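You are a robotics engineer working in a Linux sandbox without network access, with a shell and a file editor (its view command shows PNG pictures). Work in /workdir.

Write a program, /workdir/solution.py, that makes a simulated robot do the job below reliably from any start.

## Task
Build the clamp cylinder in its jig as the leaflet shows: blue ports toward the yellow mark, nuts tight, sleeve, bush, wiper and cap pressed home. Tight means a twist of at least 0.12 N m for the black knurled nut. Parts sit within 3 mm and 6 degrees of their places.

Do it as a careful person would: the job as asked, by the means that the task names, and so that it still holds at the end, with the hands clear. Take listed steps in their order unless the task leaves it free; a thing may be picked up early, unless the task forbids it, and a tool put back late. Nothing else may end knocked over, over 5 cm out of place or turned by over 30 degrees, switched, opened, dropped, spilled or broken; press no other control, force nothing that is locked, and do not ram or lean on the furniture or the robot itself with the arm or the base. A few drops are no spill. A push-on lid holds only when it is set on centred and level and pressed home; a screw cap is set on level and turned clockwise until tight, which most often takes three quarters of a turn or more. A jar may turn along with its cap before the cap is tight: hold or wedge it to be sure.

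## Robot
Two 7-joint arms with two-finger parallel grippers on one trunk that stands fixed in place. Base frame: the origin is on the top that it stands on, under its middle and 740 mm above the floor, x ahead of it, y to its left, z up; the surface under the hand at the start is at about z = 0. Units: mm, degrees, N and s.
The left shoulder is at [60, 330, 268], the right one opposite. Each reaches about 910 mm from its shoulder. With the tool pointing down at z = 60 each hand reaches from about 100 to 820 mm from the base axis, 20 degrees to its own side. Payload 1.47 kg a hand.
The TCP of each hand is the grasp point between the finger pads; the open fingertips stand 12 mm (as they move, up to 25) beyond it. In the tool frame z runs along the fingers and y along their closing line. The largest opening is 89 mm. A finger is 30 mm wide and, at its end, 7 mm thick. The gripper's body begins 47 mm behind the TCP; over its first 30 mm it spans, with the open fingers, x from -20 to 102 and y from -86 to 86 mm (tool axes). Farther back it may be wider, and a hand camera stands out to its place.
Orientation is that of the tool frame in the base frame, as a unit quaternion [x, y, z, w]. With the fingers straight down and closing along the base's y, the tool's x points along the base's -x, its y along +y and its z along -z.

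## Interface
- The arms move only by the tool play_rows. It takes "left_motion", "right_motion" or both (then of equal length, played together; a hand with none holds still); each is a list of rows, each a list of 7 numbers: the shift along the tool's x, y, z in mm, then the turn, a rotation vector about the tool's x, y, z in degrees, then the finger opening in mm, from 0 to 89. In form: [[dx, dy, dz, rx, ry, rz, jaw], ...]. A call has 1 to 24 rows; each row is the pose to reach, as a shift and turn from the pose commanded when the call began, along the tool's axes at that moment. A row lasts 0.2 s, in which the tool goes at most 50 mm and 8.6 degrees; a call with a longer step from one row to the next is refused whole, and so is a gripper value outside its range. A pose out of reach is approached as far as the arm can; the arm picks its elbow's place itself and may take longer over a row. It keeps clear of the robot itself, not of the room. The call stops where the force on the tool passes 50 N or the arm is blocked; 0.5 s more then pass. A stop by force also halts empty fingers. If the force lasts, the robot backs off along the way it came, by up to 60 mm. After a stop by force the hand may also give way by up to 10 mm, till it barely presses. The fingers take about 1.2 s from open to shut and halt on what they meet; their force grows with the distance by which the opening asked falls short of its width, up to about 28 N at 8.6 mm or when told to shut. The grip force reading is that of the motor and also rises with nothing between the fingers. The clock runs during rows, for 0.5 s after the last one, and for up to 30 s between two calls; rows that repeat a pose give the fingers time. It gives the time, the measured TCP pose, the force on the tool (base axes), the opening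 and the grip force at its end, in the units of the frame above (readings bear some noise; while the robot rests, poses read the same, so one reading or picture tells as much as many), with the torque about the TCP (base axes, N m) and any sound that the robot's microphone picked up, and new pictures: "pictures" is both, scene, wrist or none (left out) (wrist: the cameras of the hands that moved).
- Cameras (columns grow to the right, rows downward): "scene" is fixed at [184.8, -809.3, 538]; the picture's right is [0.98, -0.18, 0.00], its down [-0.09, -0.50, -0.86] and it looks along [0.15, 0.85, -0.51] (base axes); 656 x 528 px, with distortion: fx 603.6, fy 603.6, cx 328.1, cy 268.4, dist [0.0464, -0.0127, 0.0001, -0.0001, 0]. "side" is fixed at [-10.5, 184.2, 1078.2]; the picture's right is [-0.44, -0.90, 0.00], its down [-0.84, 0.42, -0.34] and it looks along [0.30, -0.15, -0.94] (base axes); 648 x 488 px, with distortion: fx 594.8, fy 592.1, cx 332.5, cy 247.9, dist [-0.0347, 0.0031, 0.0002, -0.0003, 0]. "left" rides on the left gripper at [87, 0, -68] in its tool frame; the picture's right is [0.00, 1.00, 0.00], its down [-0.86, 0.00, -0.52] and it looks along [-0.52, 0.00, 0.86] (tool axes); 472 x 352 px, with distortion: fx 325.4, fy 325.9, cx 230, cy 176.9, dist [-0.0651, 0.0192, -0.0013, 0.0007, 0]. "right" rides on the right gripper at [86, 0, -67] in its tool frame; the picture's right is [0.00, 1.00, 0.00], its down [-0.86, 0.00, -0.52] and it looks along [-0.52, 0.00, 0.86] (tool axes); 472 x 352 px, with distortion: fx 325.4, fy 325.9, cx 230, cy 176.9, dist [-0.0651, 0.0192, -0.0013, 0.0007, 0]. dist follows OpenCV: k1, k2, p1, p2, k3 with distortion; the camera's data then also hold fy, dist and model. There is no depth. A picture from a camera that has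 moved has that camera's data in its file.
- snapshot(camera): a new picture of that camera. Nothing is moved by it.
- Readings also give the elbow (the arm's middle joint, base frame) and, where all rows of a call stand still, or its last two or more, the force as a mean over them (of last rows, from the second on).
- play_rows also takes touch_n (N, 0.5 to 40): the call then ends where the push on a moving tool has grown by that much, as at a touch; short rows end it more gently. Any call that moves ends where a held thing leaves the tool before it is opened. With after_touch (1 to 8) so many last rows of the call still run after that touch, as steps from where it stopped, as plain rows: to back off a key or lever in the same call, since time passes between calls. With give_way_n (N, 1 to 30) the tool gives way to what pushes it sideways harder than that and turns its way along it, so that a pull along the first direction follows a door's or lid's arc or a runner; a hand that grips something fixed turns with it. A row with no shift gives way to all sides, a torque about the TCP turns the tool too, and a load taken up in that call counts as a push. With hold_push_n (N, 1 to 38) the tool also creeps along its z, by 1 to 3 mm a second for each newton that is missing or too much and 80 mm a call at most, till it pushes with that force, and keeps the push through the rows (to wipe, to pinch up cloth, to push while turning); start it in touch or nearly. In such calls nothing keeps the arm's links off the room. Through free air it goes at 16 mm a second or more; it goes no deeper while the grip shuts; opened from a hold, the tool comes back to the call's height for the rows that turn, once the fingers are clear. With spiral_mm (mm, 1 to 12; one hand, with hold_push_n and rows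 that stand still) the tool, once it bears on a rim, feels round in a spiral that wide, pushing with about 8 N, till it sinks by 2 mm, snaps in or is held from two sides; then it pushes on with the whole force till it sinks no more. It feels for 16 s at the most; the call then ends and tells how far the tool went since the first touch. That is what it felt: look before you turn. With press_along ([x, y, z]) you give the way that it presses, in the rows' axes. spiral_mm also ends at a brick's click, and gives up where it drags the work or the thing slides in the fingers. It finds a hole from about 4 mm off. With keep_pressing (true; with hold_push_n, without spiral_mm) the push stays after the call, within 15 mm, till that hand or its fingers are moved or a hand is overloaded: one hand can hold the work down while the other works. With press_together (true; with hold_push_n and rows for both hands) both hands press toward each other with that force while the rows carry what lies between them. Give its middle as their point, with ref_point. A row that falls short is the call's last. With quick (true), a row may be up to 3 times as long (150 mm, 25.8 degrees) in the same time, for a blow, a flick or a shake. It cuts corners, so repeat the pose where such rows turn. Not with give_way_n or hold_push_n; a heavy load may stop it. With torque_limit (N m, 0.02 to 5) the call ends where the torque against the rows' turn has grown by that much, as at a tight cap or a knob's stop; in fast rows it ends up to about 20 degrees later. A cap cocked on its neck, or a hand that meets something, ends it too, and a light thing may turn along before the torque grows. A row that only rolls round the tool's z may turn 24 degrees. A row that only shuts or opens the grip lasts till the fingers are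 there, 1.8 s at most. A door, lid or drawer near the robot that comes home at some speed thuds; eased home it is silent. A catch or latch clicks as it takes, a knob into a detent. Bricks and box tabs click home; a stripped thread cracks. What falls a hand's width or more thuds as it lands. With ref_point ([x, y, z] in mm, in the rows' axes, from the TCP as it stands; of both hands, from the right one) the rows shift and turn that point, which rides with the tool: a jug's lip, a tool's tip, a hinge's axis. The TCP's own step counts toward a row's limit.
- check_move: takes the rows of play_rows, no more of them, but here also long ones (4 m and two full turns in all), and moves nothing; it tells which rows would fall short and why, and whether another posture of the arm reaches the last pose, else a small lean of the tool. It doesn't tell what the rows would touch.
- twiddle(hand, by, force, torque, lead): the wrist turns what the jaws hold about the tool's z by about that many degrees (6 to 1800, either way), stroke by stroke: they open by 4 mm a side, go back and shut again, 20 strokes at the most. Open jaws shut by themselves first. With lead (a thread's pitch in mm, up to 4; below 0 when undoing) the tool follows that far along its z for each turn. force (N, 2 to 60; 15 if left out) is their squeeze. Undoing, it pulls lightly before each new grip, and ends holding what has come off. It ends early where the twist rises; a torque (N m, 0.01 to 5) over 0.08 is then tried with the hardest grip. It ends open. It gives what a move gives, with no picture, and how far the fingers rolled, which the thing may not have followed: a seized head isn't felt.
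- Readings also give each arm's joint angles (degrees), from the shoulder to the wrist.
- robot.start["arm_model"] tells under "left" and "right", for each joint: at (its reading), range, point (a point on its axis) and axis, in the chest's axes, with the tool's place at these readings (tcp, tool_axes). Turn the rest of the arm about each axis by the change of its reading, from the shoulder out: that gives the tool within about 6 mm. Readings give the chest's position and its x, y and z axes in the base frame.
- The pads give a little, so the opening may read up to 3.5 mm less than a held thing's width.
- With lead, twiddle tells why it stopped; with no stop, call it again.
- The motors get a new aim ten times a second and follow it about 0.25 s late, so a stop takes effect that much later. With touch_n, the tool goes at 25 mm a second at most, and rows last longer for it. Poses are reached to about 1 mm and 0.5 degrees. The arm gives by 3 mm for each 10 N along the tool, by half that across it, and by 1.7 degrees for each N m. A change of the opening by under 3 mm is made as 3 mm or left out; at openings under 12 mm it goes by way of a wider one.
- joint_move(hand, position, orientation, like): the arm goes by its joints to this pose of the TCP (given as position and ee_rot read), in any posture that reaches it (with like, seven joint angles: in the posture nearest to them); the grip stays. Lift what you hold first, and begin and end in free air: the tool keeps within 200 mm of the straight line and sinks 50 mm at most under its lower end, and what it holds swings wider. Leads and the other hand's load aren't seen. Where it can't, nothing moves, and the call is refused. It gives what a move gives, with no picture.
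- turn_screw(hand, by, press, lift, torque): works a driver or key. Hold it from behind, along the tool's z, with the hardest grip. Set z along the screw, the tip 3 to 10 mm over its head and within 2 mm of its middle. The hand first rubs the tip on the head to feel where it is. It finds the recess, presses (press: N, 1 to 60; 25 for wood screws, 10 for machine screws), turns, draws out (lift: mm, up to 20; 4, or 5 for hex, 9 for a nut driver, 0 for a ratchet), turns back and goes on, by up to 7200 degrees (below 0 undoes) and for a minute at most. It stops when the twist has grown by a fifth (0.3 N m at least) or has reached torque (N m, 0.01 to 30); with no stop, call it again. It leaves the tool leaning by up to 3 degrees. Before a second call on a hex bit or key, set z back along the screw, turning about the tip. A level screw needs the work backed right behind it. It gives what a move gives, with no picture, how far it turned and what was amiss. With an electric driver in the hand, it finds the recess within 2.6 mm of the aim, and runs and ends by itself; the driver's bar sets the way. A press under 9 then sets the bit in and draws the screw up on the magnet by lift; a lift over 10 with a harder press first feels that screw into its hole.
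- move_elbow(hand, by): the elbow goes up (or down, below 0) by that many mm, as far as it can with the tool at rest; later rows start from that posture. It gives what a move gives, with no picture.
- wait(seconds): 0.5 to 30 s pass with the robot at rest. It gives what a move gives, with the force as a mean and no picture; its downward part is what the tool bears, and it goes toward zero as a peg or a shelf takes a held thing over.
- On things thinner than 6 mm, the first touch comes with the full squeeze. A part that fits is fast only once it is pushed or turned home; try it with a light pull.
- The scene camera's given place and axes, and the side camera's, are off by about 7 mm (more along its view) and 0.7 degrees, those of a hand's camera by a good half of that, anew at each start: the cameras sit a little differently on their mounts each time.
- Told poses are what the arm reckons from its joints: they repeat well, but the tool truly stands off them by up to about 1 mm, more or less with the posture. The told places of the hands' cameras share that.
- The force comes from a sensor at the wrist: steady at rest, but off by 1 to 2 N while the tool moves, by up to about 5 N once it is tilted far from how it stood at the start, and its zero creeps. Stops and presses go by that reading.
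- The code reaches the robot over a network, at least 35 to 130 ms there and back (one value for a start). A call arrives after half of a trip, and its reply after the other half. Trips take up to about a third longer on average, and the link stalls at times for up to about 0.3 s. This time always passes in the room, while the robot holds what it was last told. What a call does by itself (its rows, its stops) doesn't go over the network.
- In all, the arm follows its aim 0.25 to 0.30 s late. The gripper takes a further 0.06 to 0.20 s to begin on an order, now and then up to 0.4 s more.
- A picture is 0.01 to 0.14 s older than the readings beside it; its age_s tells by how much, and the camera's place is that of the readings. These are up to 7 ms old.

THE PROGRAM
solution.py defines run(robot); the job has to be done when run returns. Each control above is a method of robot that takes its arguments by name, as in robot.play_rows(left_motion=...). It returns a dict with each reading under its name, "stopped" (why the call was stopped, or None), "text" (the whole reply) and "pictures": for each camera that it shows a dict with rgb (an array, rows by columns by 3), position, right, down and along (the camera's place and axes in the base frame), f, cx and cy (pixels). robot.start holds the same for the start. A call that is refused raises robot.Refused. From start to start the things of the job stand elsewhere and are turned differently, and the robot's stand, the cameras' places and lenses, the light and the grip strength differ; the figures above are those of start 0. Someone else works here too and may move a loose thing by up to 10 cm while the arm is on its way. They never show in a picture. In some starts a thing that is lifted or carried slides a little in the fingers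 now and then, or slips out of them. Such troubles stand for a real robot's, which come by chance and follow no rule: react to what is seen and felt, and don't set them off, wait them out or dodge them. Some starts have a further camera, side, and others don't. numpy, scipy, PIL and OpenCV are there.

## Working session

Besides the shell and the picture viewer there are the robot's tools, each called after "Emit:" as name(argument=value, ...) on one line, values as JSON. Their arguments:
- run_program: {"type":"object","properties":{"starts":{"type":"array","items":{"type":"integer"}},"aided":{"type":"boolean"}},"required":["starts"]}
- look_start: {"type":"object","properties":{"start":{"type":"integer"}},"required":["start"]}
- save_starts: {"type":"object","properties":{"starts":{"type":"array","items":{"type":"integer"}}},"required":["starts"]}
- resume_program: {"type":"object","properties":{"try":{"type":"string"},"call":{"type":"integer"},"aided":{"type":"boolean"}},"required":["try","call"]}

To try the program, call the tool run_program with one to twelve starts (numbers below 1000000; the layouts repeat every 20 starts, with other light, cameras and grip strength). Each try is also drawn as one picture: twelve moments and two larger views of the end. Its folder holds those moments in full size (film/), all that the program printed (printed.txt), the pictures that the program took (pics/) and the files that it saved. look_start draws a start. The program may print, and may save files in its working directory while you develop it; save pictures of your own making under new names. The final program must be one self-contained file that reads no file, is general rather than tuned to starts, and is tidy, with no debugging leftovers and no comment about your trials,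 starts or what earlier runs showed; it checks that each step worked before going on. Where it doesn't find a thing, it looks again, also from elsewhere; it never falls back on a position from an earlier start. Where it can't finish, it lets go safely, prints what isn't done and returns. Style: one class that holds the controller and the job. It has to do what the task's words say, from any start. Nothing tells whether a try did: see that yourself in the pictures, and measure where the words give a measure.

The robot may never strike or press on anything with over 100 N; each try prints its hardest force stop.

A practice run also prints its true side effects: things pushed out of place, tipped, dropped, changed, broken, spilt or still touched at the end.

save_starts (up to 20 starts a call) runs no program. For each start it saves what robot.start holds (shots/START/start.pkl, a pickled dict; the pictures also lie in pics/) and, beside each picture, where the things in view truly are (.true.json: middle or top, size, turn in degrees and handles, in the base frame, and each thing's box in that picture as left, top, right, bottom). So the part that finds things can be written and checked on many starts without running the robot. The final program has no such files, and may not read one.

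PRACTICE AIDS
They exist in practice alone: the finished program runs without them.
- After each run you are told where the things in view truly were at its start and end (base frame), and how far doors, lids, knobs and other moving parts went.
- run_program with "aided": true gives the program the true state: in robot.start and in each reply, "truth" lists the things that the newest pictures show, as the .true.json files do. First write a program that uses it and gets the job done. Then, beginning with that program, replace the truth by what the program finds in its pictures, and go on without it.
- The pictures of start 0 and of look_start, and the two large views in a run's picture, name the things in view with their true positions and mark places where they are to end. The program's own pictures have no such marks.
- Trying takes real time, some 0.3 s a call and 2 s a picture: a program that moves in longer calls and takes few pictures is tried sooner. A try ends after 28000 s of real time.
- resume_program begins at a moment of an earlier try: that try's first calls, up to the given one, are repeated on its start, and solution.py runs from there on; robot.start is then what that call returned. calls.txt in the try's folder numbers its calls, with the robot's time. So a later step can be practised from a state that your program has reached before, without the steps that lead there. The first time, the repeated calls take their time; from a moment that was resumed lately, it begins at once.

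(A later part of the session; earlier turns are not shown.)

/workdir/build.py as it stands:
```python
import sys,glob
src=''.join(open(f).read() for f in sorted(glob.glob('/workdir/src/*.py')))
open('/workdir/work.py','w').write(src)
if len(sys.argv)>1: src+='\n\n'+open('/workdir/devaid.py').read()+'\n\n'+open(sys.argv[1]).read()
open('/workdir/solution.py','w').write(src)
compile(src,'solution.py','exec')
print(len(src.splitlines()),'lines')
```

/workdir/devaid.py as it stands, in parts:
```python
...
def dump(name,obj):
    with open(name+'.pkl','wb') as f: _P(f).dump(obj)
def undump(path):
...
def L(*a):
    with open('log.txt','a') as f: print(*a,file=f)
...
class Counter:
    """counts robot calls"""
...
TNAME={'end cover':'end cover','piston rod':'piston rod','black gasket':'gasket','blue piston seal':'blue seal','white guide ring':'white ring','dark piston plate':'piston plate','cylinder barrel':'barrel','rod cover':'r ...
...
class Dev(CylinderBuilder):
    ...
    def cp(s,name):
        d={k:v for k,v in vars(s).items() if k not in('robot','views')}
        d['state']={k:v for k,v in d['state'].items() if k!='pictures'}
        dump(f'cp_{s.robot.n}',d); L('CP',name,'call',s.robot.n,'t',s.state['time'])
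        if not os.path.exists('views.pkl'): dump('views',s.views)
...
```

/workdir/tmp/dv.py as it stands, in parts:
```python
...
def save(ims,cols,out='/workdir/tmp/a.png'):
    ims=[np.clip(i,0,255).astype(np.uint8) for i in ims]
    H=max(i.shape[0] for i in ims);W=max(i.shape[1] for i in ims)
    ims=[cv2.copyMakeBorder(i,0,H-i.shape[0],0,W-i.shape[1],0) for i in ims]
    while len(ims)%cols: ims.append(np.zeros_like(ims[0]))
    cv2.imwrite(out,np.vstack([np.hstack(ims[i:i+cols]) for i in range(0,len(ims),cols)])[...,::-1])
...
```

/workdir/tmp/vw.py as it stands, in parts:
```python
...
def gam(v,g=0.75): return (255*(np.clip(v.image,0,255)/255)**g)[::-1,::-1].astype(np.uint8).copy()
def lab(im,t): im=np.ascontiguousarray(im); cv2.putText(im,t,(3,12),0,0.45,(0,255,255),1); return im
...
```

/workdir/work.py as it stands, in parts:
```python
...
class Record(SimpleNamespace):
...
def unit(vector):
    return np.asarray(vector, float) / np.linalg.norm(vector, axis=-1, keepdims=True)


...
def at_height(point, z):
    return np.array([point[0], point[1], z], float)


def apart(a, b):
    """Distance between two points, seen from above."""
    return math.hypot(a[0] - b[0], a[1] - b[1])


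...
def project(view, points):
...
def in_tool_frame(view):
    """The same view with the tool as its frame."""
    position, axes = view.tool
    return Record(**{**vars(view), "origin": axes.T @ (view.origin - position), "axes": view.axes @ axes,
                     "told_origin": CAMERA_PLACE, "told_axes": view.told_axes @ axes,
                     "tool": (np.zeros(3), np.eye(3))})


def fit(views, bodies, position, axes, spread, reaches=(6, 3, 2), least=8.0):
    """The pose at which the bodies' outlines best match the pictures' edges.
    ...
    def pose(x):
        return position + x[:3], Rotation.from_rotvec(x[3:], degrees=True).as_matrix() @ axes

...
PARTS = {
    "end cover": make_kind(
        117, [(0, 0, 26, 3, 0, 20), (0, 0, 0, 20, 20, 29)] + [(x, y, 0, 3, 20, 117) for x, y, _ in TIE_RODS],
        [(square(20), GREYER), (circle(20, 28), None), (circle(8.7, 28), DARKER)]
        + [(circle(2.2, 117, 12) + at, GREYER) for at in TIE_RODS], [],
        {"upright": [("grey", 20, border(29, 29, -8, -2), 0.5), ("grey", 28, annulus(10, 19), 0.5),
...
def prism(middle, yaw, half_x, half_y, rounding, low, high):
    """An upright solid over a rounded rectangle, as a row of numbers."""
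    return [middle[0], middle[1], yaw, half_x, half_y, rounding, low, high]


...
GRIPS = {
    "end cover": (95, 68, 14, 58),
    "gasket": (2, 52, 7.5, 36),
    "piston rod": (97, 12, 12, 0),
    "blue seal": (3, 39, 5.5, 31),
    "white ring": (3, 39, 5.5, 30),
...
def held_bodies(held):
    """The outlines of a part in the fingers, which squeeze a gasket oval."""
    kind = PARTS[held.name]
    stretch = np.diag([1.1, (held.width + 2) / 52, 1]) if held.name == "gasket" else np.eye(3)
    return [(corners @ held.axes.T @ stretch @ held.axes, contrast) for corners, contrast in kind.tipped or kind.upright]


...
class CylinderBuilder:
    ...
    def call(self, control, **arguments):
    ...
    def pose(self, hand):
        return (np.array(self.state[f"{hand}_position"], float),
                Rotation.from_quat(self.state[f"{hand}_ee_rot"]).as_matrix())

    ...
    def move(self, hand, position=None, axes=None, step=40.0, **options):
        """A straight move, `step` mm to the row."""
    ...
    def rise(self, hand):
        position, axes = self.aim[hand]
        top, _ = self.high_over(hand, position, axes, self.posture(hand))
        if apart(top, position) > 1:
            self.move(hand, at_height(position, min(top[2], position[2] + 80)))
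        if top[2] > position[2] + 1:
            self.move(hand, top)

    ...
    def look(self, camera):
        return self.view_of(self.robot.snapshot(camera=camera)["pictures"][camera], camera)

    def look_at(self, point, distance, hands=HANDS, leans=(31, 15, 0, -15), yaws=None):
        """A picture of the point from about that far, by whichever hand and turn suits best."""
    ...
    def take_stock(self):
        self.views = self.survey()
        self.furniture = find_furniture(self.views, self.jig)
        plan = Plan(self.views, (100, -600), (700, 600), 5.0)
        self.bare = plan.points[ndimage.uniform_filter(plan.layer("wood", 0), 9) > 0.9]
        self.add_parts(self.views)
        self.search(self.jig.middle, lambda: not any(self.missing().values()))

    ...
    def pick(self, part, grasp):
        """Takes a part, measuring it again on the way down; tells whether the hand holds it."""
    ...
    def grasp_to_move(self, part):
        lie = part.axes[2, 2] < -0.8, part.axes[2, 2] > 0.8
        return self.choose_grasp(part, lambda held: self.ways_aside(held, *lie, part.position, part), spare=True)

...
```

```bash
cd /workdir; grep -h HELD runs/04[0-7]_*/log.txt | sed 's/^ *//' | sort | awk '{print}' | cut -c1-110 | head -120; cat tmp/lg.sh tmp/vw.py tmp/dv.py tmp/off.py
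```

```text
HELD barrel m0.51 fit [ 0.  -0.4  0.3] pitch -0.1 true [-1.1  0.4  1.7] 0
HELD barrel m0.56 fit [-1.1 -0.8  0.7] pitch -0.7 true [-0.8  0.5  0.5] 0
HELD barrel m0.64 fit [-1.3 -1.4  0.6] pitch -0.7 true [-0.2  0.2 -0.5] 0
HELD barrel m0.64 fit [1.3 0.3 0.8] pitch 2.0 true [-0.3 -0.3  1.1] 0
HELD barrel m0.65 fit [1.3 0.1 0.7] pitch 2.2 true [-1.5  0.1  1.3] 0
HELD barrel m0.66 fit [0.9 0.2 0.3] pitch 1.8 true [-1.1  0.2  0.2] 0
HELD barrel m0.67 fit [1.2 0.1 0.6] pitch 2.2 true [-0.8 -0.3  0.5] 0
HELD barrel m0.67 fit [1.3 0.2 0.7] pitch 2.0 true [-0.7 -0.3  0.6] 0
HELD blue seal m0.51 fit [-1.6  0.   0.9] pitch 1.0 true [-0.9 -0.9  0.8] 0
HELD blue seal m0.52 fit [-1.8 -0.3  1.4] pitch 0.4 true [-0.3  0.7  0.9] 0
HELD blue seal m0.53 fit [-1.8  0.1  1.1] pitch 0.5 true [-0.7  0.2  0.6] 1
HELD blue seal m0.54 fit [-1.8  0.1  0.8] pitch 0.9 true [-0.9 -0.5  0.6] 1
HELD blue seal m0.56 fit [-2.2  0.1  1.7] pitch 0.9 true [-1.   0.3  0.8] 1
HELD blue seal m0.57 fit [-2.8  0.1  2.4] pitch -0.1 true [-1.2  0.   0.4] 0
HELD bush m0.70 fit [-1.2  0.  -0.2] pitch -0.6 true [-0.2  0.2 -1.1] 0
HELD bush m0.81 fit [-0.6 -0.1  0.4] pitch 0.4 true [ 1.5  0.1 -0.6] 0
HELD bush m0.83 fit [-1.1  0.   0.8] pitch 0.4 true [ 0.2 -0.5  0.1] 0
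HELD cap m0.80 fit [-1.2  0.2  1.2] pitch -0.8 true [ 0.   0.  -0.5] 0
HELD cap m0.82 fit [-1.5 -0.2  1. ] pitch -1.1 true [-0.3  0.4 -0.6] 0
HELD cap m0.85 fit [-0.9 -0.1 -0.1] pitch -0.3 true [-0.5 -0.2 -0.7] 0
HELD end cover m0.59 fit [ 0.7  0.  -0.7] pitch -0.1 true [ 0.2  0.4 -0. ] 0
HELD end cover m0.61 fit [-0.9 -0.   4.6] pitch -0.3 true [-1.2 -0.3  6.4] 1
HELD end cover m0.63 fit [ 0.1 -0.2 -0.1] pitch 0.6 true [-0.3 -0.4  0.8] 0
HELD end cover m0.63 fit [ 0.2 -0.2  1. ] pitch -1.7 true [-0.3 -0.3  0.6] 0
HELD end cover m0.64 fit [ 0.2 -0.1  0.2] pitch 0.1 true [-0.8 -0.3  0.5] 1
HELD end cover m0.73 fit [0.6 0.1 0.8] pitch -2.0 true [-0.6 -0.6 -0.2] 0
HELD gasket m0.75 fit [-2.7  0.1  2.6] pitch 4.5 true [-0.4  0.2  0.9] 0
HELD gasket m0.79 fit [-2.7  0.3  1.9] pitch 4.5 true [ 0.3 -0.6 -0. ] 0
HELD gasket m0.88 fit [-3.5  0.   3.8] pitch 3.9 true [-0.9 -0.2  2.3] 1
HELD gasket m0.89 fit [-2.8  0.4  1.9] pitch 4.1 true [-0.8 -0.2  0.7] 0
HELD gasket m0.92 fit [-4.1 -0.2  3.1] pitch 3.1 true [-0.2  0.1  0.7] 0
HELD gasket m0.92 fit [-4.2 -0.   2.7] pitch 3.4 true [-0.8  0.2 -0.1] 0
HELD gasket m0.93 fit [-4.6 -0.1  3.8] pitch 3.0 true [-0.3  0.2  1. ] 0
HELD gasket m0.94 fit [-2.7  0.2  1.7] pitch 4.0 true [0.2 0.4 0. ] 0
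HELD nut m0.41 fit [-2.2 -0.   1. ] pitch 2.9 true [-0.2 -0.   1. ] 1
HELD nut m0.42 fit [ 0.4 -0.2 -0.7] pitch -0.7 true [-0.5 -0.3  1.2] 1
HELD nut m0.42 fit [-1.1  0.1 -0.3] pitch 0.7 true [-36.6  37.7 -22.7] 0
HELD nut m0.54 fit [ 1.3 -0.2 -1.3] pitch -1.2 true [ 0.6 -0.2  0.2] 179
HELD nut m0.60 fit [-0.5 -0.1 -0.1] pitch 0.7 true [-0.1 -0.7  0.6] 2
HELD nut m0.65 fit [ 0.9 -0.3 -1.5] pitch -1.3 true [-36.8 -42.9  10.6] 0
HELD nut m0.73 fit [ 0.7 -0.1 -1. ] pitch -0.7 true [-0.3  0.2  1.1] 1
HELD nut m0.74 fit [-0.4  0.2 -0.1] pitch 1.0 true [-0.4  1.   0.6] 1
HELD nut m0.79 fit [ 0.8  0.  -1.1] pitch -1.2 true [-0.8  0.4  0.5] 0
HELD nut m0.82 fit [ 0.4  0.1 -0.7] pitch -0.1 true [24.1 43.6 28. ] 0
HELD nut m0.82 fit [-0.5 -0.1 -0.3] pitch 0.7 true [-9.8 31.2 47.8] 0
HELD nut m0.83 fit [ 0.9 -0.2 -1.5] pitch -1.0 true [-0.4 -0.1  0.1] 178
HELD nut m0.84 fit [ 0.7  0.1 -1.2] pitch -0.9 true [-0.7 -0.1 -0.5] 1
HELD nut m0.84 fit [ 1.2 -0.2 -0.7] pitch -0.8 true [ 0.2 -0.2  1.3] 178
HELD nut m0.84 fit [ 1.2 -0.2 -1. ] pitch -1.0 true [ 0.  -0.2  0.9] 2
HELD nut m0.85 fit [ 0.7 -0.2 -1. ] pitch -0.7 true [-36.5 -37.2 -22.7] 0
HELD nut m0.87 fit [ 1.2  0.2 -1.3] pitch -0.8 true [-0.2  0.6  0.3] 1
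HELD piston plate m0.60 fit [ 0.8 -0.1 -2.3] pitch 1.0 true [ 0.4  0.2 -1.6] 0
HELD piston plate m0.86 fit [-0.5 -0.1 -0.5] pitch 1.9 true [ 0.3 -0.4 -1.2] 0
HELD piston plate m0.87 fit [-0.5 -0.2 -0.6] pitch 2.5 true [ 0.4 -0.1 -0.2] 0
HELD piston plate m0.92 fit [-0.6  0.2 -0.6] pitch 2.5 true [ 0.5  0.4 -1.3] 0
HELD piston plate m0.93 fit [-1.2 -0.1 -0.3] pitch 2.4 true [-0.9 -0.2 -0.2] 0
HELD piston rod m0.56 fit [0.1 0.3 1.2] pitch -1.2 true [-1.6  0.4  0.9] 0
HELD piston rod m0.57 fit [-0.4  0.   1.3] pitch -1.0 true [-1.6  0.6  0.1] 0
HELD piston rod m0.58 fit [-0.3 -0.3  0.1] pitch 1.7 true [ 0.7 -0.1  1.1] 0
HELD piston rod m0.59 fit [-0.8 -0.1  3.7] pitch -1.5 true [-1.  -0.1  1.1] 0
HELD piston rod m0.65 fit [-1.9 -0.1  1.8] pitch 1.0 true [-12.6   0.    3.4] 8
HELD piston rod m0.70 fit [-1.8  0.3 -0.9] pitch -1.6 true [2.8 0.7 0.2] 0
HELD rod cover m0.78 fit [ 0.7 -0.2 -0.2] pitch -0.2 true [-0.3 -0.2  1.3] 0
HELD rod cover m0.90 fit [-0.3 -0.  -0.1] pitch -0.1 true [-1.5 -0.2  0.8] 0
HELD rod cover m0.96 fit [-0.3  0.  -0.1] pitch -0.2 true [-1.3 -0.   0.8] 0
HELD sleeve m0.42 fit [-1.6 -0.   0.6] pitch -0.6 true [-0.3 -0.5  0.2] 1
HELD sleeve m0.86 fit [-1.8  0.   2. ] pitch 2.3 true [0.  0.1 0.7] 0
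HELD sleeve m0.89 fit [-1.4 -0.1  0.1] pitch -0.6 true [ 0.4 -0.3 -0.5] 0
HELD sleeve m0.89 fit [-1.9  0.1  0.8] pitch 1.4 true [-0.3  0.3 -0.9] 0
HELD white ring m0.35 fit [ 2.1 -0.1 -0.5] pitch -6.3 true [-0.9 -0.7  1.8] 0
HELD white ring m0.39 fit [ 1.7  0.  -0.3] pitch -4.8 true [-1.  -0.3  0.1] 0
HELD white ring m0.42 fit [ 1.6 -0.1  0.2] pitch -4.6 true [-0.7  0.1 -0.2] 0
HELD white ring m0.47 fit [ 1.8  0.2 -0.4] pitch -4.8 true [-0.5 -0.2 -0.5] 0
HELD white ring m0.64 fit [ 1.9 -0.3 -0.2] pitch -5.1 true [-0.6  0.5  0.3] 0
HELD white ring m0.65 fit [ 1.5 -0.3 -0.5] pitch -5.0 true [-1.1  0.1 -0. ] 0
HELD wiper m0.61 fit [ 2.6 -0.1 -2.2] pitch -4.5 true [-1.1 -0.4  0.2] 0
HELD wiper m0.67 fit [ 3.3  0.2 -1.8] pitch -7.1 true [ 0.3 -0.5 -0.2] 0
HELD wiper m0.88 fit [ 3.4 -0.3 -2.2] pitch -7.7 true [-0.4  0.3  0.8] 1
#!/bin/bash
# compact log: tmp/lg.sh RUN [from-pattern-line] 
grep -v -E "^CP|measure_held|let_go\(|orient\(|choose_grasp\(|fetch ->|fetch\(|changed by as much|lower\(|push_down" /workdir/runs/$1/log.txt | sed -E 's/ cpu0\.[0-9]//; s/z\[-?0\.0, -?0\.0, 1\.0\]//g; s/ T \[[^]]*\]//; s/^ +//; s/ +/ /g' | cut -c1-170
from dv import *
def V(run,k): return undump(f'/workdir/runs/{run}/v/{k:03d}.pkl')
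def allv(run,tag):
    import re
    out=[]
    for f in sorted(glob.glob(f'/workdir/runs/{run}/v/*.pkl')):
        d=undump(f)
        if re.search(tag,d['view'].tag): out.append(d)
    return out
def gam(v,g=0.75): return (255*(np.clip(v.image,0,255)/255)**g)[::-1,::-1].astype(np.uint8).copy()
def lab(im,t): im=np.ascontiguousarray(im); cv2.putText(im,t,(3,12),0,0.45,(0,255,255),1); return im
if __name__=='__main__':
    run=sys.argv[1]; ks=[int(a) for a in sys.argv[2:]]
    save([lab(gam(V(run,k)['view']),str(k)) for k in ks],min(len(ks),3 if len(ks)!=4 else 2))
import sys,glob; sys.path.insert(0,'/workdir')
import work
from work import *
exec(open('/workdir/devaid.py').read())
np.set_printoptions(precision=2,suppress=True,linewidth=200)
def rect(v,o,ex,ey,half,sc=4,grid=10,gain=1.0):
    hx,hy=(half,half) if np.isscalar(half) else half
    A,B=np.meshgrid(np.arange(-hx,hx,1/sc),np.arange(hy,-hy,-1/sc))
    P=np.array(o,float)+A[...,None]*np.array(ex,float)+B[...,None]*np.array(ey,float)
    uv=project(v,P).astype(np.float32)
    im=np.clip(cv2.remap(v.image,uv[...,0],uv[...,1],cv2.INTER_CUBIC)*gain,0,255).astype(np.uint8)
    if grid:
        ov=im.copy()
        gx=range(-int(hx//grid)*grid,int(hx)+1,grid); gy=range(-int(hy//grid)*grid,int(hy)+1,grid)
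        for g in gx: x=int(round((g+hx)*sc)); cv2.line(ov,(x,0),(x,im.shape[0]),(0,255,255),1)
        for g in gy: y=int(round((hy-g)*sc)); cv2.line(ov,(0,y),(im.shape[1],y),(0,255,255),1)
        im=cv2.addWeighted(im,0.75,ov,0.25,0)
        for g in gx: cv2.putText(im,str(g),(int((g+hx)*sc)-8,10),0,0.35,(255,255,0),1)
        for g in gy: cv2.putText(im,str(g),(0,int((hy-g)*sc)+4),0,0.35,(255,255,0),1)
    return im
def save(ims,cols,out='/workdir/tmp/a.png'):
    ims=[np.clip(i,0,255).astype(np.uint8) for i in ims]
    H=max(i.shape[0] for i in ims);W=max(i.shape[1] for i in ims)
    ims=[cv2.copyMakeBorder(i,0,H-i.shape[0],0,W-i.shape[1],0) for i in ims]
    while len(ims)%cols: ims.append(np.zeros_like(ims[0]))
    cv2.imwrite(out,np.vstack([np.hstack(ims[i:i+cols]) for i in range(0,len(ims),cols)])[...,::-1])
def last(name,k=-1): return undump(sorted(glob.glob(f'/workdir/runs/*/{name}.pkl'))[k])
def draw(v,bodies,sc=3,crop=None,col=(0,255,0),gamma=0.8):
    im=(255*(np.clip(v.image,0,255)/255)**gamma).astype(np.uint8); im=cv2.resize(im,None,fx=sc,fy=sc,interpolation=cv2.INTER_CUBIC)
    allp=[]
    for c,_ in bodies:
        f,s,sh,n=outline(v,c,2.5); p=project(v,c[f]+sh[:,None]*(c[s]-c[f])); allp.append(p)
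        for q in (p+0.5)*sc-0.5: cv2.circle(im,(int(round(q[0])),int(round(q[1]))),0 if sc<3 else 1,col,-1)
    if crop is not None:
        p=np.vstack(allp); lo=np.maximum(p.min(0)-crop,0)*sc; hi=np.maximum(p.max(0)+crop,1)*sc
        im=im[int(lo[1]):int(hi[1]),int(lo[0]):int(hi[0])]
    return im[::-1,::-1] if v.camera in HANDS else im
def sv(s): return undump(f'/workdir/data/s{s}.pkl')
from vw import *
import re
class FakeRobot:
    class Refused(Exception): pass
    start={}
def cps(run): return [(m.group(1),int(m.group(2))) for m in re.finditer(r'^CP (.*) call (\d+)',open(f'/workdir/runs/{run}/log.txt').read(),re.M)]
def load(run,call=None):
    call=call or cps(run)[-1][1]
    b=CylinderBuilder.__new__(CylinderBuilder); vars(b).update(undump(f'/workdir/runs/{run}/cp_{call}.pkl')); b.views=undump(f'/workdir/runs/{run}/views.pkl'); b.robot=FakeRobot(); return b
def topmap(b,c,half=120,sc=3,z=10):
    vs=best_views(b.views,at_height(c,z),2)
    ims=[]
    for v in vs:
        im=rect(v,at_height(c,z),(0,-1,0),(1,0,0),half,sc,0)
        A,B=np.meshgrid(np.arange(-half,half,1/sc),np.arange(half,-half,-1/sc)); P=np.array([c[0]+B,c[1]-A]).transpose(1,2,0)
        for s in b.obstacles()[1:]:
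            if distances(np.array(c),[s])[0]<1.5*half:
                m=(distances(P,[s])[...,0]<0).astype(np.uint8); cs,_=cv2.findContours(m,cv2.RETR_LIST,cv2.CHAIN_APPROX_NONE); cv2.drawContours(im,cs,-1,(0,255,0),1)
        ims.append(im)
    return ims
```

```bash
cd /workdir
cat > tmp/e4.py <<'E'
def run(robot):
    GRIPS['gasket']=(2,52,7.5,26)
    b=Dev(Counter(robot)); b.take_stock(); b.cp('stock')
    rng=np.random.default_rng(int(abs(b.jig.middle[1]*100)))
    names=['barrel','piston rod','rod cover','blue seal','white ring','gasket','piston plate','wiper','bush','cap','sleeve','nut','end cover']
    out=[]
    for name in names:
      try:
        for attempt in range(3):
            P=[p for p in b.loose if p.name==name]
            if not P: break
            part=P[0]; g=b.grasp_to_move(part)
            if not g or b.pick(part,g): break
        if not b.held: continue
        h=b.held.hand; b.rise(h); p=b.aim[h][0]; d=at_height(b.jig.middle-p,0); n=np.linalg.norm(d); s=rng.uniform(0.1,0.8)
        b.move(h,p+d*s*0.5); w=b.held.width; b.held=None; b.jaw[h]=min(89,max(w,GRIPS[name][1])+12); b.move(h,b.aim[h][0]+unit(d)*120,step=30)
        q=b.pose(h)[0]; b.call('wait',seconds=1.5)
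        vs=[b.look_at(at_height(q,0),330,leans=(15,31,0,-15),yaws=np.arange(0,180,15)+180*k) for k in (0,1)]
        vs=[v for v in vs if v]+[b.look('scene')]
        known=[x.position for x in b.loose if x.name==name]
        T=[t for v in vs for t in v.truth if TNAME.get(t['name'])==name and all(apart(t['centre'],k)>8 for k in known)]
        if not T: print(name,'not seen'); continue
        t=T[0]; c=np.array(t['centre'],float)
        print(name,c.round(0),'tilt',t['tilt'],'off',round(apart(c,q)),end='; ')
        vs+=[b.look_at(c,240,leans=(15,0,31)), b.look_at(c,150,leans=(0,15),yaws=rng.uniform(0,360)+np.arange(0,180,15))]
        dump('drop_'+name.replace(' ','_'),dict(name=name,truth=t,views=[v for v in vs if v],loose=b.loose,furniture=b.furniture,q=q))
        k=PARTS[name]; r=max(k.radius,k.height/2*(abs(t['tilt']-90)<45))
        b.furniture.solids.append(prism(c,0,0,0,r,0,2*c[2]+5))
      except Lost: print('lost',name); b.held=None
      except Exception as e: print('ERR',name,repr(e)[:80]); L(traceback.format_exc()); b.held=None
E
python3 build.py tmp/e4.py
```

```text
2046 lines
```

Emit:
run_program(starts=[10,11,16,17], aided=true)

```text
start 10: the program ran to its end; ended at 539 s after 429 calls; force stops 0; side effects: cyl barrel was dropped, not set down; cyl cover was dropped, not set down; cyl rod was dropped, not set down; cyl head was dropped, not set down; cyl bush was dropped, not set down; picture: runs/048_start10/film.png
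truly, at the start (base frame, mm): end cover middle [452.0, 128.0, 59.0], turned 139.0 degrees; piston rod middle [331.0, 156.0, 64.0], turned -71.0 degrees; black gasket middle [462.0, 361.0, 28.0], turned -88.0 degrees; black gasket middle [465.0, 277.0, 28.0], turned -88.0 degrees; blue piston seal middle [372.0, 358.0, 29.0], turned -88.0 degrees; white guide ring middle [375.0, 274.0, 29.0], turned -88.0 degrees; dark piston plate middle [552.0, 364.0, 29.0], turned -88.0 degrees; cylinder barrel middle [275.0, 46.0, 28.0], turned -5.0 degrees; rod cover middle [542.0, -100.0, 14.0], turned 158.0 degrees; brass cushion sleeve middle [536.0, 8.0, 7.0], turned -136.0 degrees; bronze rod bush middle [301.0, -88.0, 12.0], turned -131.0 degrees; green wiper ring middle [491.0, -300.0, 30.0], turned -96.0 degrees; red thread cap middle [227.0, -317.0, 9.0], turned -56.0 degrees; black knurled nut middle [228.0, -24.0, 8.0], turned -36.0 degrees; black knurled nut middle [447.0, -150.0, 8.0], turned 141.0 degrees; black knurled nut middle [405.0, -247.0, 26.0], turned 114.0 degrees
truly, at the end (base frame, mm): end cover middle [359.0, -20.0, 51.0], turned 116.0 degrees; piston rod middle [404.0, 73.0, 18.0], turned -136.0 degrees; black gasket middle [457.0, 294.0, 28.0], turned -95.0 degrees; black gasket middle [465.0, 279.0, 29.0], turned -86.0 degrees; blue piston seal middle [376.0, 198.0, 3.0], turned 72.0 degrees; white guide ring middle [389.0, 206.0, 9.0], turned 174.0 degrees; dark piston plate middle [537.0, 332.0, 21.0], turned -86.0 degrees; cylinder barrel middle [108.0, 139.0, 28.0], turned 131.0 degrees; rod cover middle [572.0, -88.0, 14.0], turned 26.0 degrees; brass cushion sleeve middle [569.0, -16.0, 7.0], turned -142.0 degrees; bronze rod bush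 middle [309.0, -82.0, 12.0], turned -147.0 degrees; green wiper ring middle [458.0, -178.0, 22.0], turned -100.0 degrees; red thread cap middle [133.0, -338.0, 8.0], turned -44.0 degrees; black knurled nut middle [228.0, -24.0, 8.0], turned -36.0 degrees; black knurled nut middle [447.0, -150.0, 8.0], turned 141.0 degrees; black knurled nut middle [172.0, -50.0, 7.0], turned -145.0 degrees
barrel [108. 139.  28.] tilt 180 off 342; piston rod [404.  73.  18.] tilt 92 off 56; rod cover [572. -88.  14.] tilt 0 off 208; blue seal [376. 198.   3.] tilt 180 off 64; white ring [389. 206.   9.] tilt 161 off 131; gasket [457. 294.  28.] tilt 19 off 81; piston plate [537. 332.  21.] tilt 0 off 106; wiper [ 458. -178.   22.] tilt 0 off 101; bush [309. -82.  12.] tilt 0 off 119; cap [ 133. -338.    8.] tilt 90 off 319; sleeve [569. -16.   7.] tilt 0 off 190; nut [172. -50.   7.] tilt 90 off 233; end cover [359. -20.  51.] tilt 78 off 32;

start 11: the program ran to its end; ended at 534 s after 415 calls; force stops 0; side effects: cyl bush was dropped, not set down; cyl barrel was dropped, not set down; cyl rod was dropped, not set down; cyl head was dropped, not set down; picture: runs/048_start11/film.png
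truly, at the start (base frame, mm): end cover middle [312.0, 41.0, 59.0], turned -168.0 degrees; piston rod middle [471.0, 11.0, 64.0], turned 69.0 degrees; black gasket middle [345.0, 285.0, 28.0], turned -64.0 degrees; black gasket middle [381.0, 209.0, 28.0], turned -64.0 degrees; blue piston seal middle [264.0, 246.0, 29.0], turned -64.0 degrees; white guide ring middle [300.0, 170.0, 29.0], turned -64.0 degrees; dark piston plate middle [426.0, 324.0, 29.0], turned -64.0 degrees; cylinder barrel middle [209.0, -45.0, 28.0], turned -125.0 degrees; rod cover middle [331.0, -195.0, 14.0], turned 16.0 degrees; brass cushion sleeve middle [547.0, -19.0, 7.0], turned 137.0 degrees; bronze rod bush middle [570.0, -272.0, 12.0], turned -31.0 degrees; green wiper ring middle [362.0, -394.0, 30.0], turned -89.0 degrees; red thread cap middle [236.0, -279.0, 9.0], turned -54.0 degrees; black knurled nut middle [500.0, -382.0, 8.0], turned -25.0 degrees; black knurled nut middle [528.0, -433.0, 8.0], turned 30.0 degrees; black knurled nut middle [424.0, -343.0, 8.0], turned 14.0 degrees
truly, at the end (base frame, mm): end cover middle [316.0, 47.0, 59.0], turned -168.0 degrees; piston rod middle [452.0, -21.0, 64.0], turned 71.0 degrees; black gasket middle [358.0, 112.0, 6.0], turned -69.0 degrees; black gasket middle [385.0, 138.0, 13.0], turned 162.0 degrees; blue piston seal middle [309.0, 121.0, 17.0], turned -102.0 degrees; white guide ring middle [338.0, 99.0, 3.0], turned -22.0 degrees; dark piston plate middle [423.0, 193.0, 21.0], turned -51.0 degrees; cylinder barrel middle [234.0, -97.0, 28.0], turned -128.0 degrees; rod cover middle [324.0, -272.0, 32.0], turned -65.0 degrees; brass cushion sleeve middle [490.0, -69.0, 7.0], turned 140.0 degrees; bronze rod bush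 middle [473.0, -369.0, 12.0], turned 6.0 degrees; green wiper ring middle [377.0, -290.0, 22.0], turned -94.0 degrees; red thread cap middle [340.0, -165.0, 18.0], turned -59.0 degrees; black knurled nut middle [500.0, -382.0, 8.0], turned -16.0 degrees; black knurled nut middle [528.0, -433.0, 8.0], turned 30.0 degrees; black knurled nut middle [445.0, -141.0, 20.0], turned -111.0 degrees
barrel [234. -97.  28.] tilt 0 off 120; piston rod [452. -21.  64.] tilt 0 off 100; rod cover [ 324. -272.   32.] tilt 180 off 197; blue seal [309. 121.  17.] tilt 55 off 62; white ring [339.  97.   3.] tilt 0 off 102; gasket [352. 227.  27.] tilt 16 off 88; piston plate [423. 193.  21.] tilt 0 off 95; wiper [ 377. -290.   22.] tilt 0 off 96; bush [ 473. -369.   12.] tilt 180 off 224; cap [ 340. -165.   18.] tilt 90 off 16; sleeve [490. -69.   7.] tilt 180 off 75; nut [ 445. -141.   20.] tilt 180 off 40; lost end cover

start 16: the program ran to its end; ended at 599 s after 432 calls; force stops 0; side effects: cyl head was dropped, not set down; cyl cover was dropped, not set down; cyl barrel was dropped, not set down; cyl bush was dropped, not set down; cyl rod was dropped, not set down; picture: runs/048_start16/film.png
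truly, at the start (base frame, mm): end cover middle [345.0, 29.0, 59.0], turned 146.0 degrees; piston rod middle [451.0, 28.0, 64.0], turned 172.0 degrees; black gasket middle [397.0, 276.0, 28.0], turned -68.0 degrees; black gasket middle [428.0, 198.0, 28.0], turned -68.0 degrees; blue piston seal middle [313.0, 243.0, 29.0], turned -68.0 degrees; white guide ring middle [344.0, 165.0, 29.0], turned -68.0 degrees; dark piston plate middle [480.0, 309.0, 29.0], turned -68.0 degrees; cylinder barrel middle [529.0, -95.0, 28.0], turned -33.0 degrees; rod cover middle [242.0, -193.0, 14.0], turned -94.0 degrees; brass cushion sleeve middle [257.0, -432.0, 7.0], turned -45.0 degrees; bronze rod bush middle [397.0, -540.0, 12.0], turned 140.0 degrees; green wiper ring middle [400.0, -417.0, 30.0], turned -91.0 degrees; red thread cap middle [504.0, -274.0, 9.0], turned -58.0 degrees; black knurled nut middle [381.0, -230.0, 8.0], turned -159.0 degrees; black knurled nut middle [308.0, -311.0, 26.0], turned -1.0 degrees; black knurled nut middle [244.0, -96.0, 8.0], turned -142.0 degrees
truly, at the end (base frame, mm): end cover middle [381.0, 73.0, 27.0], turned 151.0 degrees; piston rod middle [443.0, 108.0, 14.0], turned -80.0 degrees; black gasket middle [397.0, 276.0, 28.0], turned -68.0 degrees; black gasket middle [355.0, 100.0, 25.0], turned 110.0 degrees; blue piston seal middle [306.0, 201.0, 21.0], turned 146.0 degrees; white guide ring middle [330.0, 190.0, 25.0], turned 101.0 degrees; dark piston plate middle [467.0, 235.0, 21.0], turned -62.0 degrees; cylinder barrel middle [544.0, 90.0, 28.0], turned -143.0 degrees; rod cover middle [317.0, -227.0, 14.0], turned 104.0 degrees; brass cushion sleeve middle [248.0, -342.0, 7.0], turned -47.0 degrees; bronze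 rod bush middle [423.0, -661.0, 12.0], turned -120.0 degrees; green wiper ring middle [394.0, -275.0, 4.0], turned -75.0 degrees; red thread cap middle [478.0, -231.0, 9.0], turned -55.0 degrees; black knurled nut middle [343.0, -184.0, 7.0], turned 58.0 degrees; black knurled nut middle [311.0, -311.0, 25.0], turned -4.0 degrees; black knurled nut middle [244.0, -96.0, 8.0], turned -142.0 degrees
barrel [544.  90.  28.] tilt 0 off 237; piston rod [421. -36.  74.] tilt 0 off 88; rod cover [ 317. -226.   14.] tilt 180 off 154; blue seal [306. 200.  21.] tilt 180 off 126; gasket [344.  86.  13.] tilt 154 off 98; piston plate [467. 235.  21.] tilt 0 off 89; wiper [ 394. -275.    4.] tilt 0 off 101; bush [ 423. -661.   12.] tilt 180 off 275; cap [ 478. -231.    9.] tilt 0 off 102; sleeve [ 248. -342.    7.] tilt 0 off 104; nut [ 343. -184.    7.] tilt 90 off 133; end cover [381.  73.  27.] tilt 92 off 200;

start 17: the program ran to its end; ended at 527 s after 422 calls; force stops 0; side effects: cyl head was dropped, not set down; cyl rod was dropped, not set down; cyl barrel was dropped, not set down; cyl bush was dropped, not set down; cyl cover was dropped, not set down; picture: runs/048_start17/film.png
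truly, at the start (base frame, mm): end cover middle [344.0, 361.0, 59.0], turned 43.0 degrees; piston rod middle [481.0, 411.0, 64.0], turned -92.0 degrees; black gasket middle [291.0, 588.0, 28.0], turned -111.0 degrees; black gasket middle [262.0, 510.0, 28.0], turned -111.0 degrees; blue piston seal middle [207.0, 620.0, 29.0], turned -111.0 degrees; white guide ring middle [178.0, 541.0, 29.0], turned -111.0 degrees; dark piston plate middle [376.0, 557.0, 29.0], turned -111.0 degrees; cylinder barrel middle [429.0, -168.0, 28.0], turned -96.0 degrees; rod cover middle [430.0, -55.0, 14.0], turned -2.0 degrees; brass cushion sleeve middle [323.0, -192.0, 7.0], turned 149.0 degrees; bronze rod bush middle [174.0, 272.0, 12.0], turned -105.0 degrees; green wiper ring middle [320.0, -90.0, 30.0], turned -90.0 degrees; red thread cap middle [244.0, -197.0, 9.0], turned -141.0 degrees; black knurled nut middle [459.0, 283.0, 8.0], turned 107.0 degrees; black knurled nut middle [211.0, -83.0, 8.0], turned 37.0 degrees; black knurled nut middle [194.0, -123.0, 8.0], turned -46.0 degrees
truly, at the end (base frame, mm): end cover middle [373.0, 415.0, 40.0], turned 92.0 degrees; piston rod middle [450.0, 356.0, 64.0], turned -71.0 degrees; black gasket middle [330.0, 468.0, 20.0], turned 55.0 degrees; black gasket middle [261.0, 508.0, 30.0], turned -110.0 degrees; blue piston seal middle [244.0, 502.0, 30.0], turned -107.0 degrees; white guide ring middle [206.0, 487.0, 21.0], turned -106.0 degrees; dark piston plate middle [377.0, 402.0, 3.0], turned -113.0 degrees; cylinder barrel middle [418.0, -127.0, 28.0], turned -52.0 degrees; rod cover middle [453.0, -29.0, 14.0], turned 75.0 degrees; brass cushion sleeve middle [326.0, -131.0, 25.0], turned 146.0 degrees; bronze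 rod bush middle [79.0, 59.0, 12.0], turned -27.0 degrees; green wiper ring middle [332.0, 15.0, 22.0], turned -91.0 degrees; red thread cap middle [291.0, -98.0, 26.0], turned -87.0 degrees; black knurled nut middle [495.0, 290.0, 7.0], turned 109.0 degrees; black knurled nut middle [211.0, -83.0, 8.0], turned 37.0 degrees; black knurled nut middle [194.0, -123.0, 8.0], turned -46.0 degrees
barrel [ 418. -127.   28.] tilt 0 off 166; piston rod [450. 355.  64.] tilt 0 off 86; rod cover [453. -29.  14.] tilt 180 off 203; blue seal [244. 502.  30.] tilt 24 off 106; white ring [206. 487.  21.] tilt 0 off 92; gasket [335. 459.  20.] tilt 180 off 102; piston plate [365. 418.  15.] tilt 48 off 104; wiper [332.  15.  22.] tilt 0 off 116; bush [79. 59. 12.] tilt 180 off 300; cap [291. -98.  26.] tilt 87 off 78; sleeve [ 326. -131.   25.] tilt 0 off 100; nut [495. 290.   7.] tilt 90 off 162; end cover [373. 415.  40.] tilt 79 off 228;
```

```bash
cd /workdir; for r in runs/040_* runs/042_*; do echo $r; grep -A1 "inspect(" $r/log.txt | grep -E "look|inspect" | sed -E 's/^ +//' | grep -v look_at | cut -c1-200 | awk '/^inspect/{n=$2$3} /^look/{print}' | grep -E "gasket|barrel|rod cov" | sed -E 's/black kn[^ ]* //' | cut -c1-150 | head -6; done
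```

```text
runs/040_start10
runs/040_start15
runs/040_start16
runs/040_start17
runs/042_start0
look 69 left gasket[0.0, -4.0, 37.0]t12
runs/042_start10
look 27 left gasket[-0.1, 4.0, 37.0]t12
look 58 right barrel[-0.1, 0.0, 62.0]t0
look 63 left gasket[-0.1, 0.0, 92.0]t0 gasket[-1.1, 0.0, 32.0]t0
look 68 right rod cov[-0.1, 0.0, 99.0]t0
runs/042_start13
look 32 right gasket[-1.8, -0.3, 36.0]t9
runs/042_start2
look 33 left gasket[2.8, -0.8, 37.0]t11
look 64 right barrel[-0.2, -0.8, 62.0]t0
look 69 left gasket[-0.2, 0.2, 92.0]t0 gasket[-0.2, 0.2, 32.0]t0
look 74 right rod cov[-1.2, 0.2, 99.0]t0
runs/042_start9
look 29 left gasket[-0.5, -0.6, 32.0]t0
look 60 left barrel[-0.5, 0.4, 62.0]t0
look 65 left gasket[0.5, -0.6, 92.0]t0 gasket[-0.5, 0.4, 32.0]t0
look 70 left rod cov[0.5, 0.4, 99.0]t0
```

```bash
cd /workdir; python3 build.py >/dev/null; cd tmp; cat > t22.py <<'E'
from vw import *
import os
from multiprocessing import Pool
def one(run):
    out=[]; prev=None
    for f in sorted(glob.glob(run+'/v/*.pkl')):
        d=undump(f); h=d['held']; v=d['view']
        if not h or v.camera!=h.hand: continue
        if v.tag.endswith('pick'): prev=d; continue
        if v.tag.endswith('insert') and prev and prev['held'].name==h.name:
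            h0=prev['held']; sp=(2,0.5,3,1,3,3*bool(PARTS[h.name].period))
            A=fit([in_tool_frame(prev['view'])],held_bodies(h0),h0.position,h0.axes,sp,(10,5,3,2))
            B=fit([in_tool_frame(v)],held_bodies(h0),A.position,A.axes,sp,(14,7,3,2))
            B0=fit([in_tool_frame(v)],held_bodies(h0),A.position,A.axes,[0]*6,(2,))
            def tr(w):
                T=[t for t in w.truth or [] if TNAME.get(t['name'])==h.name]; t=min(T,key=lambda t:np.linalg.norm(t['centre']-w.tool[0]),default=None)
                return w.tool[1].T@(t['centre']-w.tool[0]) if t else np.full(3,np.nan)
            out.append((h.name,run[-11:],v.k,A.match,B.match,B0.match,B.position-A.position,Rotation.from_matrix(B.axes@A.axes.T).as_rotvec(degrees=True),tr(v)-tr(prev['view'])))
            prev=None
    return out
R=sum(Pool(4).map(one,sorted(glob.glob('/workdir/runs/04[0-7]_*'))),[])
np.set_printoptions(precision=1)
for r in sorted(R,key=lambda r:r[0]):
    if r[0] in('end cover','piston rod','barrel','rod cover') or np.abs(r[6]).max()>1.3 or np.abs(r[7]).max()>2: print(r[0],r[1],r[2],'m %.2f %.2f %.2f'%r[3:6],*r[6:])
print(len(R))
E
python3 t22.py; nproc
```

```text
barrel 042_start10 57 m 0.66 0.68 0.56 [-0.7 -1.9 -0.8] [ 1.9 -1.7 -0. ] [-0.5 -0.1 -0.3]
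barrel 042_start13 78 m 0.59 0.64 0.58 [0.6 0.5 0.1] [-0.6  0.9  0. ] [0.  0.1 0.2]
barrel 042_start13 82 m 0.61 0.62 0.44 [0.7 0.4 0.5] [-0.2  1.   0. ] [ 1.  -0.8  0.3]
barrel 042_start13 86 m 0.58 0.63 0.57 [0.9 0.7 0.2] [-0.9  1.3  0. ] [ 0.3  0.3 -0.2]
barrel 042_start13 90 m 0.60 0.60 0.59 [ 0.7  0.6 -0.5] [-0.8  0.6  0. ] [-0.7 -0.2  0.2]
barrel 042_start13 94 m 0.67 0.58 0.51 [ 1.6  0.4 -0.6] [-0.5  1.2  0. ] [ 0.4 -0.1 -0.3]
barrel /042_start2 63 m 0.63 0.55 0.44 [ 0.1 -0.3  0.1] [ 0.3 -0.3  0. ] [-0.5  0.   0.8]
barrel /042_start9 59 m 0.62 0.63 0.55 [-0.8 -1.5  0.8] [ 1.7 -0.1  0. ] [-0.3  0.7 -0. ]
blue seal /042_start0 95 m 0.64 0.74 0.53 [-2.8 -0.2  2.7] [-0.4 -2.1  0. ] [-0.2 -0.9  0.4]
blue seal 042_start10 36 m 0.60 0.82 0.42 [-3.9 -0.2  4.3] [-0.1 -3.7  0. ] [0.1 0.6 0.1]
blue seal 042_start13 44 m 0.57 0.62 0.51 [-2.3 -0.   2.9] [-0.1 -2.1  0. ] [-0.2 -0.2  0.1]
blue seal /042_start2 42 m 0.69 0.81 0.62 [-2.7 -0.   3. ] [ 0.5 -2.6 -0. ] [ 0.6 -0.2 -0.1]
blue seal /042_start9 38 m 0.73 0.92 0.57 [-3.3 -0.   3.6] [-0.1 -3.4 -0. ] [-0.9  0.4 -0.1]
blue seal 047_start10 11 m 0.58 0.71 0.55 [-3.6 -0.1  3.7] [ 0.2 -3.  -0. ] [-0.1 -0.1 -0.1]
cap 042_start10 132 m 0.42 0.85 0.45 [ 1.2 -0.1 -1.9] [-0.  -3.1  0. ] [-0.6 -0.2 -0.1]
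end cover /042_start0 18 m 0.69 0.71 0.64 [ 0.2  0.5 -0.2] [ 0.6 -0.5  0.1] [-0.3 -0.4  1. ]
end cover 042_start10 21 m 0.70 0.61 0.43 [ 0.9  0.2 -1.1] [-0.1 -0.2 -0.2] [-0.5  1.3  1. ]
end cover 042_start13 22 m 0.69 0.65 0.15 [-1.   0.3  4.9] [-0.1  0.3 -3.3] [-0.6  0.8  6.7]
end cover 042_start13 26 m 0.66 0.65 0.55 [ 0.2  0.2 -0.1] [0.2 0.2 0.2] [ 0.2 -0.2  0.5]
end cover /042_start2 27 m 0.62 0.64 0.61 [0.7 0.1 0.9] [ 0.1 -1.7 -0.2] [0.2 0.1 0.8]
end cover /042_start9 23 m 0.62 0.66 0.28 [ 0.3 -0.2  0.4] [ 0.1  0.5 -0. ] [ 0.2 -0.5  0.6]
gasket /042_start0 23 m 0.74 0.14 0.00 [ 1.5 -0.1  1.8] [-0.  -0.5 -0. ] [   8.4 -322.6  123.8]
gasket /042_start0 32 m 0.72 0.13 0.00 [ 1.5 -0.1  1.6] [-0.  -0.3 -0. ] [   7.9 -323.1  123.6]
gasket /042_start0 41 m 0.75 0.13 0.00 [ 1.7 -0.2  1.6] [-0.1 -0.2 -0. ] [  10.8 -321.9  123.5]
gasket /042_start0 50 m 0.70 0.11 0.00 [ 1.5 -0.   2. ] [ 0.  -0.6 -0. ] [   8.8 -320.1  122.9]
gasket /042_start0 59 m 0.72 0.10 0.00 [1.4 0.1 2.3] [ 0.  -0.9  0. ] [   9.4 -318.3  122.9]
gasket 042_start13 31 m 0.74 0.94 0.16 [-1.   0.1  2.2] [ 0.4 -0.6  0. ] [-1.3 -0.1  1.9]
nut 042_start10 81 m 0.38 0.84 0.00 [ 1.6 -0.  -0.5] [-0.  -0.8  0. ] [ 0.2 -1.1 -0.1]
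nut 042_start10 85 m 0.77 0.47 0.44 [ 1.3 -0.2 -1.9] [-0.  -0.9  0. ] [ 0.1 -1.2  0.1]
nut 042_start10 99 m 0.72 0.78 0.55 [ 0.9 -0.2 -2.4] [-0.2 -4.8 -0. ] [ -64.3 -185.   241.9]
nut /042_start2 78 m 0.39 0.78 0.39 [ 1.4  0.1 -0.7] [ 0.  -1.1  0. ] [-0.8  0.5  0.4]
nut /042_start9 79 m 0.41 0.56 0.35 [-4.4 -0.2  2.7] [-0.   5.6  0. ] [-0.8 -0.3 -0.1]
piston plate /042_start2 52 m 0.60 0.61 0.32 [ 2.4 -0.2 -3.3] [-0.2 -0.2  0. ] [ 0.1  0.9 -0.9]
piston rod /042_start0 90 m 0.68 0.66 0.55 [-1.1 -0.1  1.2] [-0.  -0.4 -0. ] [-1.2 -0.1  0.1]
piston rod 042_start10 31 m 0.56 0.61 0.43 [-0.7  0.4  0.8] [ 0.4 -0.2  0. ] [-0.4  0.3  1.2]
piston rod 042_start13 36 m 0.65 0.57 0.43 [ 1.2 -0.3 -1. ] [ 0.2 -0.3 -0. ] [ 0.9 -0.4  1.2]
piston rod /042_start2 37 m 0.51 0.68 0.71 [ 0.   0.2 -0.5] [-0.1 -0.9  0. ] [-1.3  0.9  0.2]
piston rod /042_start9 33 m 0.67 0.65 0.52 [ 0.6 -0.1  2.8] [ 0.5 -1.5 -0. ] [0.3 0.3 0.7]
piston rod 047_start10 6 m 0.57 0.59 0.56 [-0.9  0.3  0.8] [ 0.7  0.4 -0. ] [-0.3  0.6  0.4]
rod cover 042_start10 67 m 0.96 0.78 0.58 [ 0.6 -0.2 -0.3] [ 0.2  0.1 -0.1] [-0.7  0.1  1.2]
rod cover /042_start2 73 m 0.94 0.91 0.88 [-0.1 -0.1 -0. ] [ 0.2 -0.2 -0.2] [-0.1 -0.   0. ]
rod cover /042_start9 69 m 0.98 0.96 0.42 [-0.4 -0.2 -0. ] [ 0.1 -0.1  0.1] [-0.7  0.   0.2]
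sleeve 042_start13 68 m 0.18 0.86 0.00 [-2.5  0.1  0.4] [0.  1.9 0. ] [0.2 0.4 0.2]
sleeve /042_start9 53 m 0.16 0.84 0.36 [-1.5 -0.   0.7] [ 0.  -1.1 -0. ] [-0.1 -0.6  0.2]
white ring /042_start0 108 m 0.13 0.08 0.00 [1.8 0.2 3.8] [ 0.2 -1.8  0. ] [ 0.3 -0.1  0.7]
white ring /042_start0 115 m 0.87 0.43 0.24 [1.4 0.1 0.4] [ 0.  -4.2 -0. ] [ 0.4  0.3 -0.3]
white ring 042_start13 58 m 0.90 0.29 0.28 [ 2.3 -0.2 -0.5] [ 0.  -6.1 -0. ] [ 0.3 -1.3  1.1]
wiper 042_start10 126 m 0.40 0.88 0.69 [ 0.3 -0.3 -0.1] [ 0.  -2.2  0. ] [-0.7  0.3  0.5]
wiper /042_start9 116 m 0.26 0.68 0.27 [ 3.2  0.1 -4.6] [-0.2 -4.9 -0. ] [ 0.2 -0.6 -0.6]
85
2
```

```bash
cd /workdir/tmp; cat > t23.py <<'E'
from vw import *
ims=[]
for name,ss in (('rod_cover',(11,16,17,10)),('bush',(11,16,17,10)),('end_cover',(10,16,17)),('piston_rod',(10,)),('white_ring',(10,16)),('gasket',(10,16)),('blue_seal',(11,)),('piston_plate',(17,)),('wiper',(16,)),('sleeve',(11,))):
    for s in ss:
        d=undump(f'/workdir/runs/048_start{s}/drop_{name}.pkl'); v=d['views'][-1]; c=project(v,np.array(d['truth']['centre']))
        h=int(325*max(PARTS[d['name']].radius*1.7,PARTS[d['name']].height*0.65,25)/np.linalg.norm(v.origin-d['truth']['centre']))
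        im=cv2.getRectSubPix(gam(v)[::-1,::-1].copy(),(2*h,2*h),tuple(map(float,c)))
        ims.append(lab(cv2.resize(im,(250,250),interpolation=cv2.INTER_CUBIC)[::-1,::-1],f'{name}{s} t{d["truth"]["tilt"]}'))
save(ims,5); print(d['truth'])
E
python3 t23.py
```

```text
Traceback (most recent call last):
  File "/workdir/tmp/t23.py", line 5, in <module>
    d=undump(f'/workdir/runs/048_start{s}/drop_{name}.pkl'); v=d['views'][-1]; c=project(v,np.array(d['truth']['centre']))
  File "<string>", line 19, in undump
FileNotFoundError: [Errno 2] No such file or directory: '/workdir/runs/048_start16/drop_white_ring.pkl'
```

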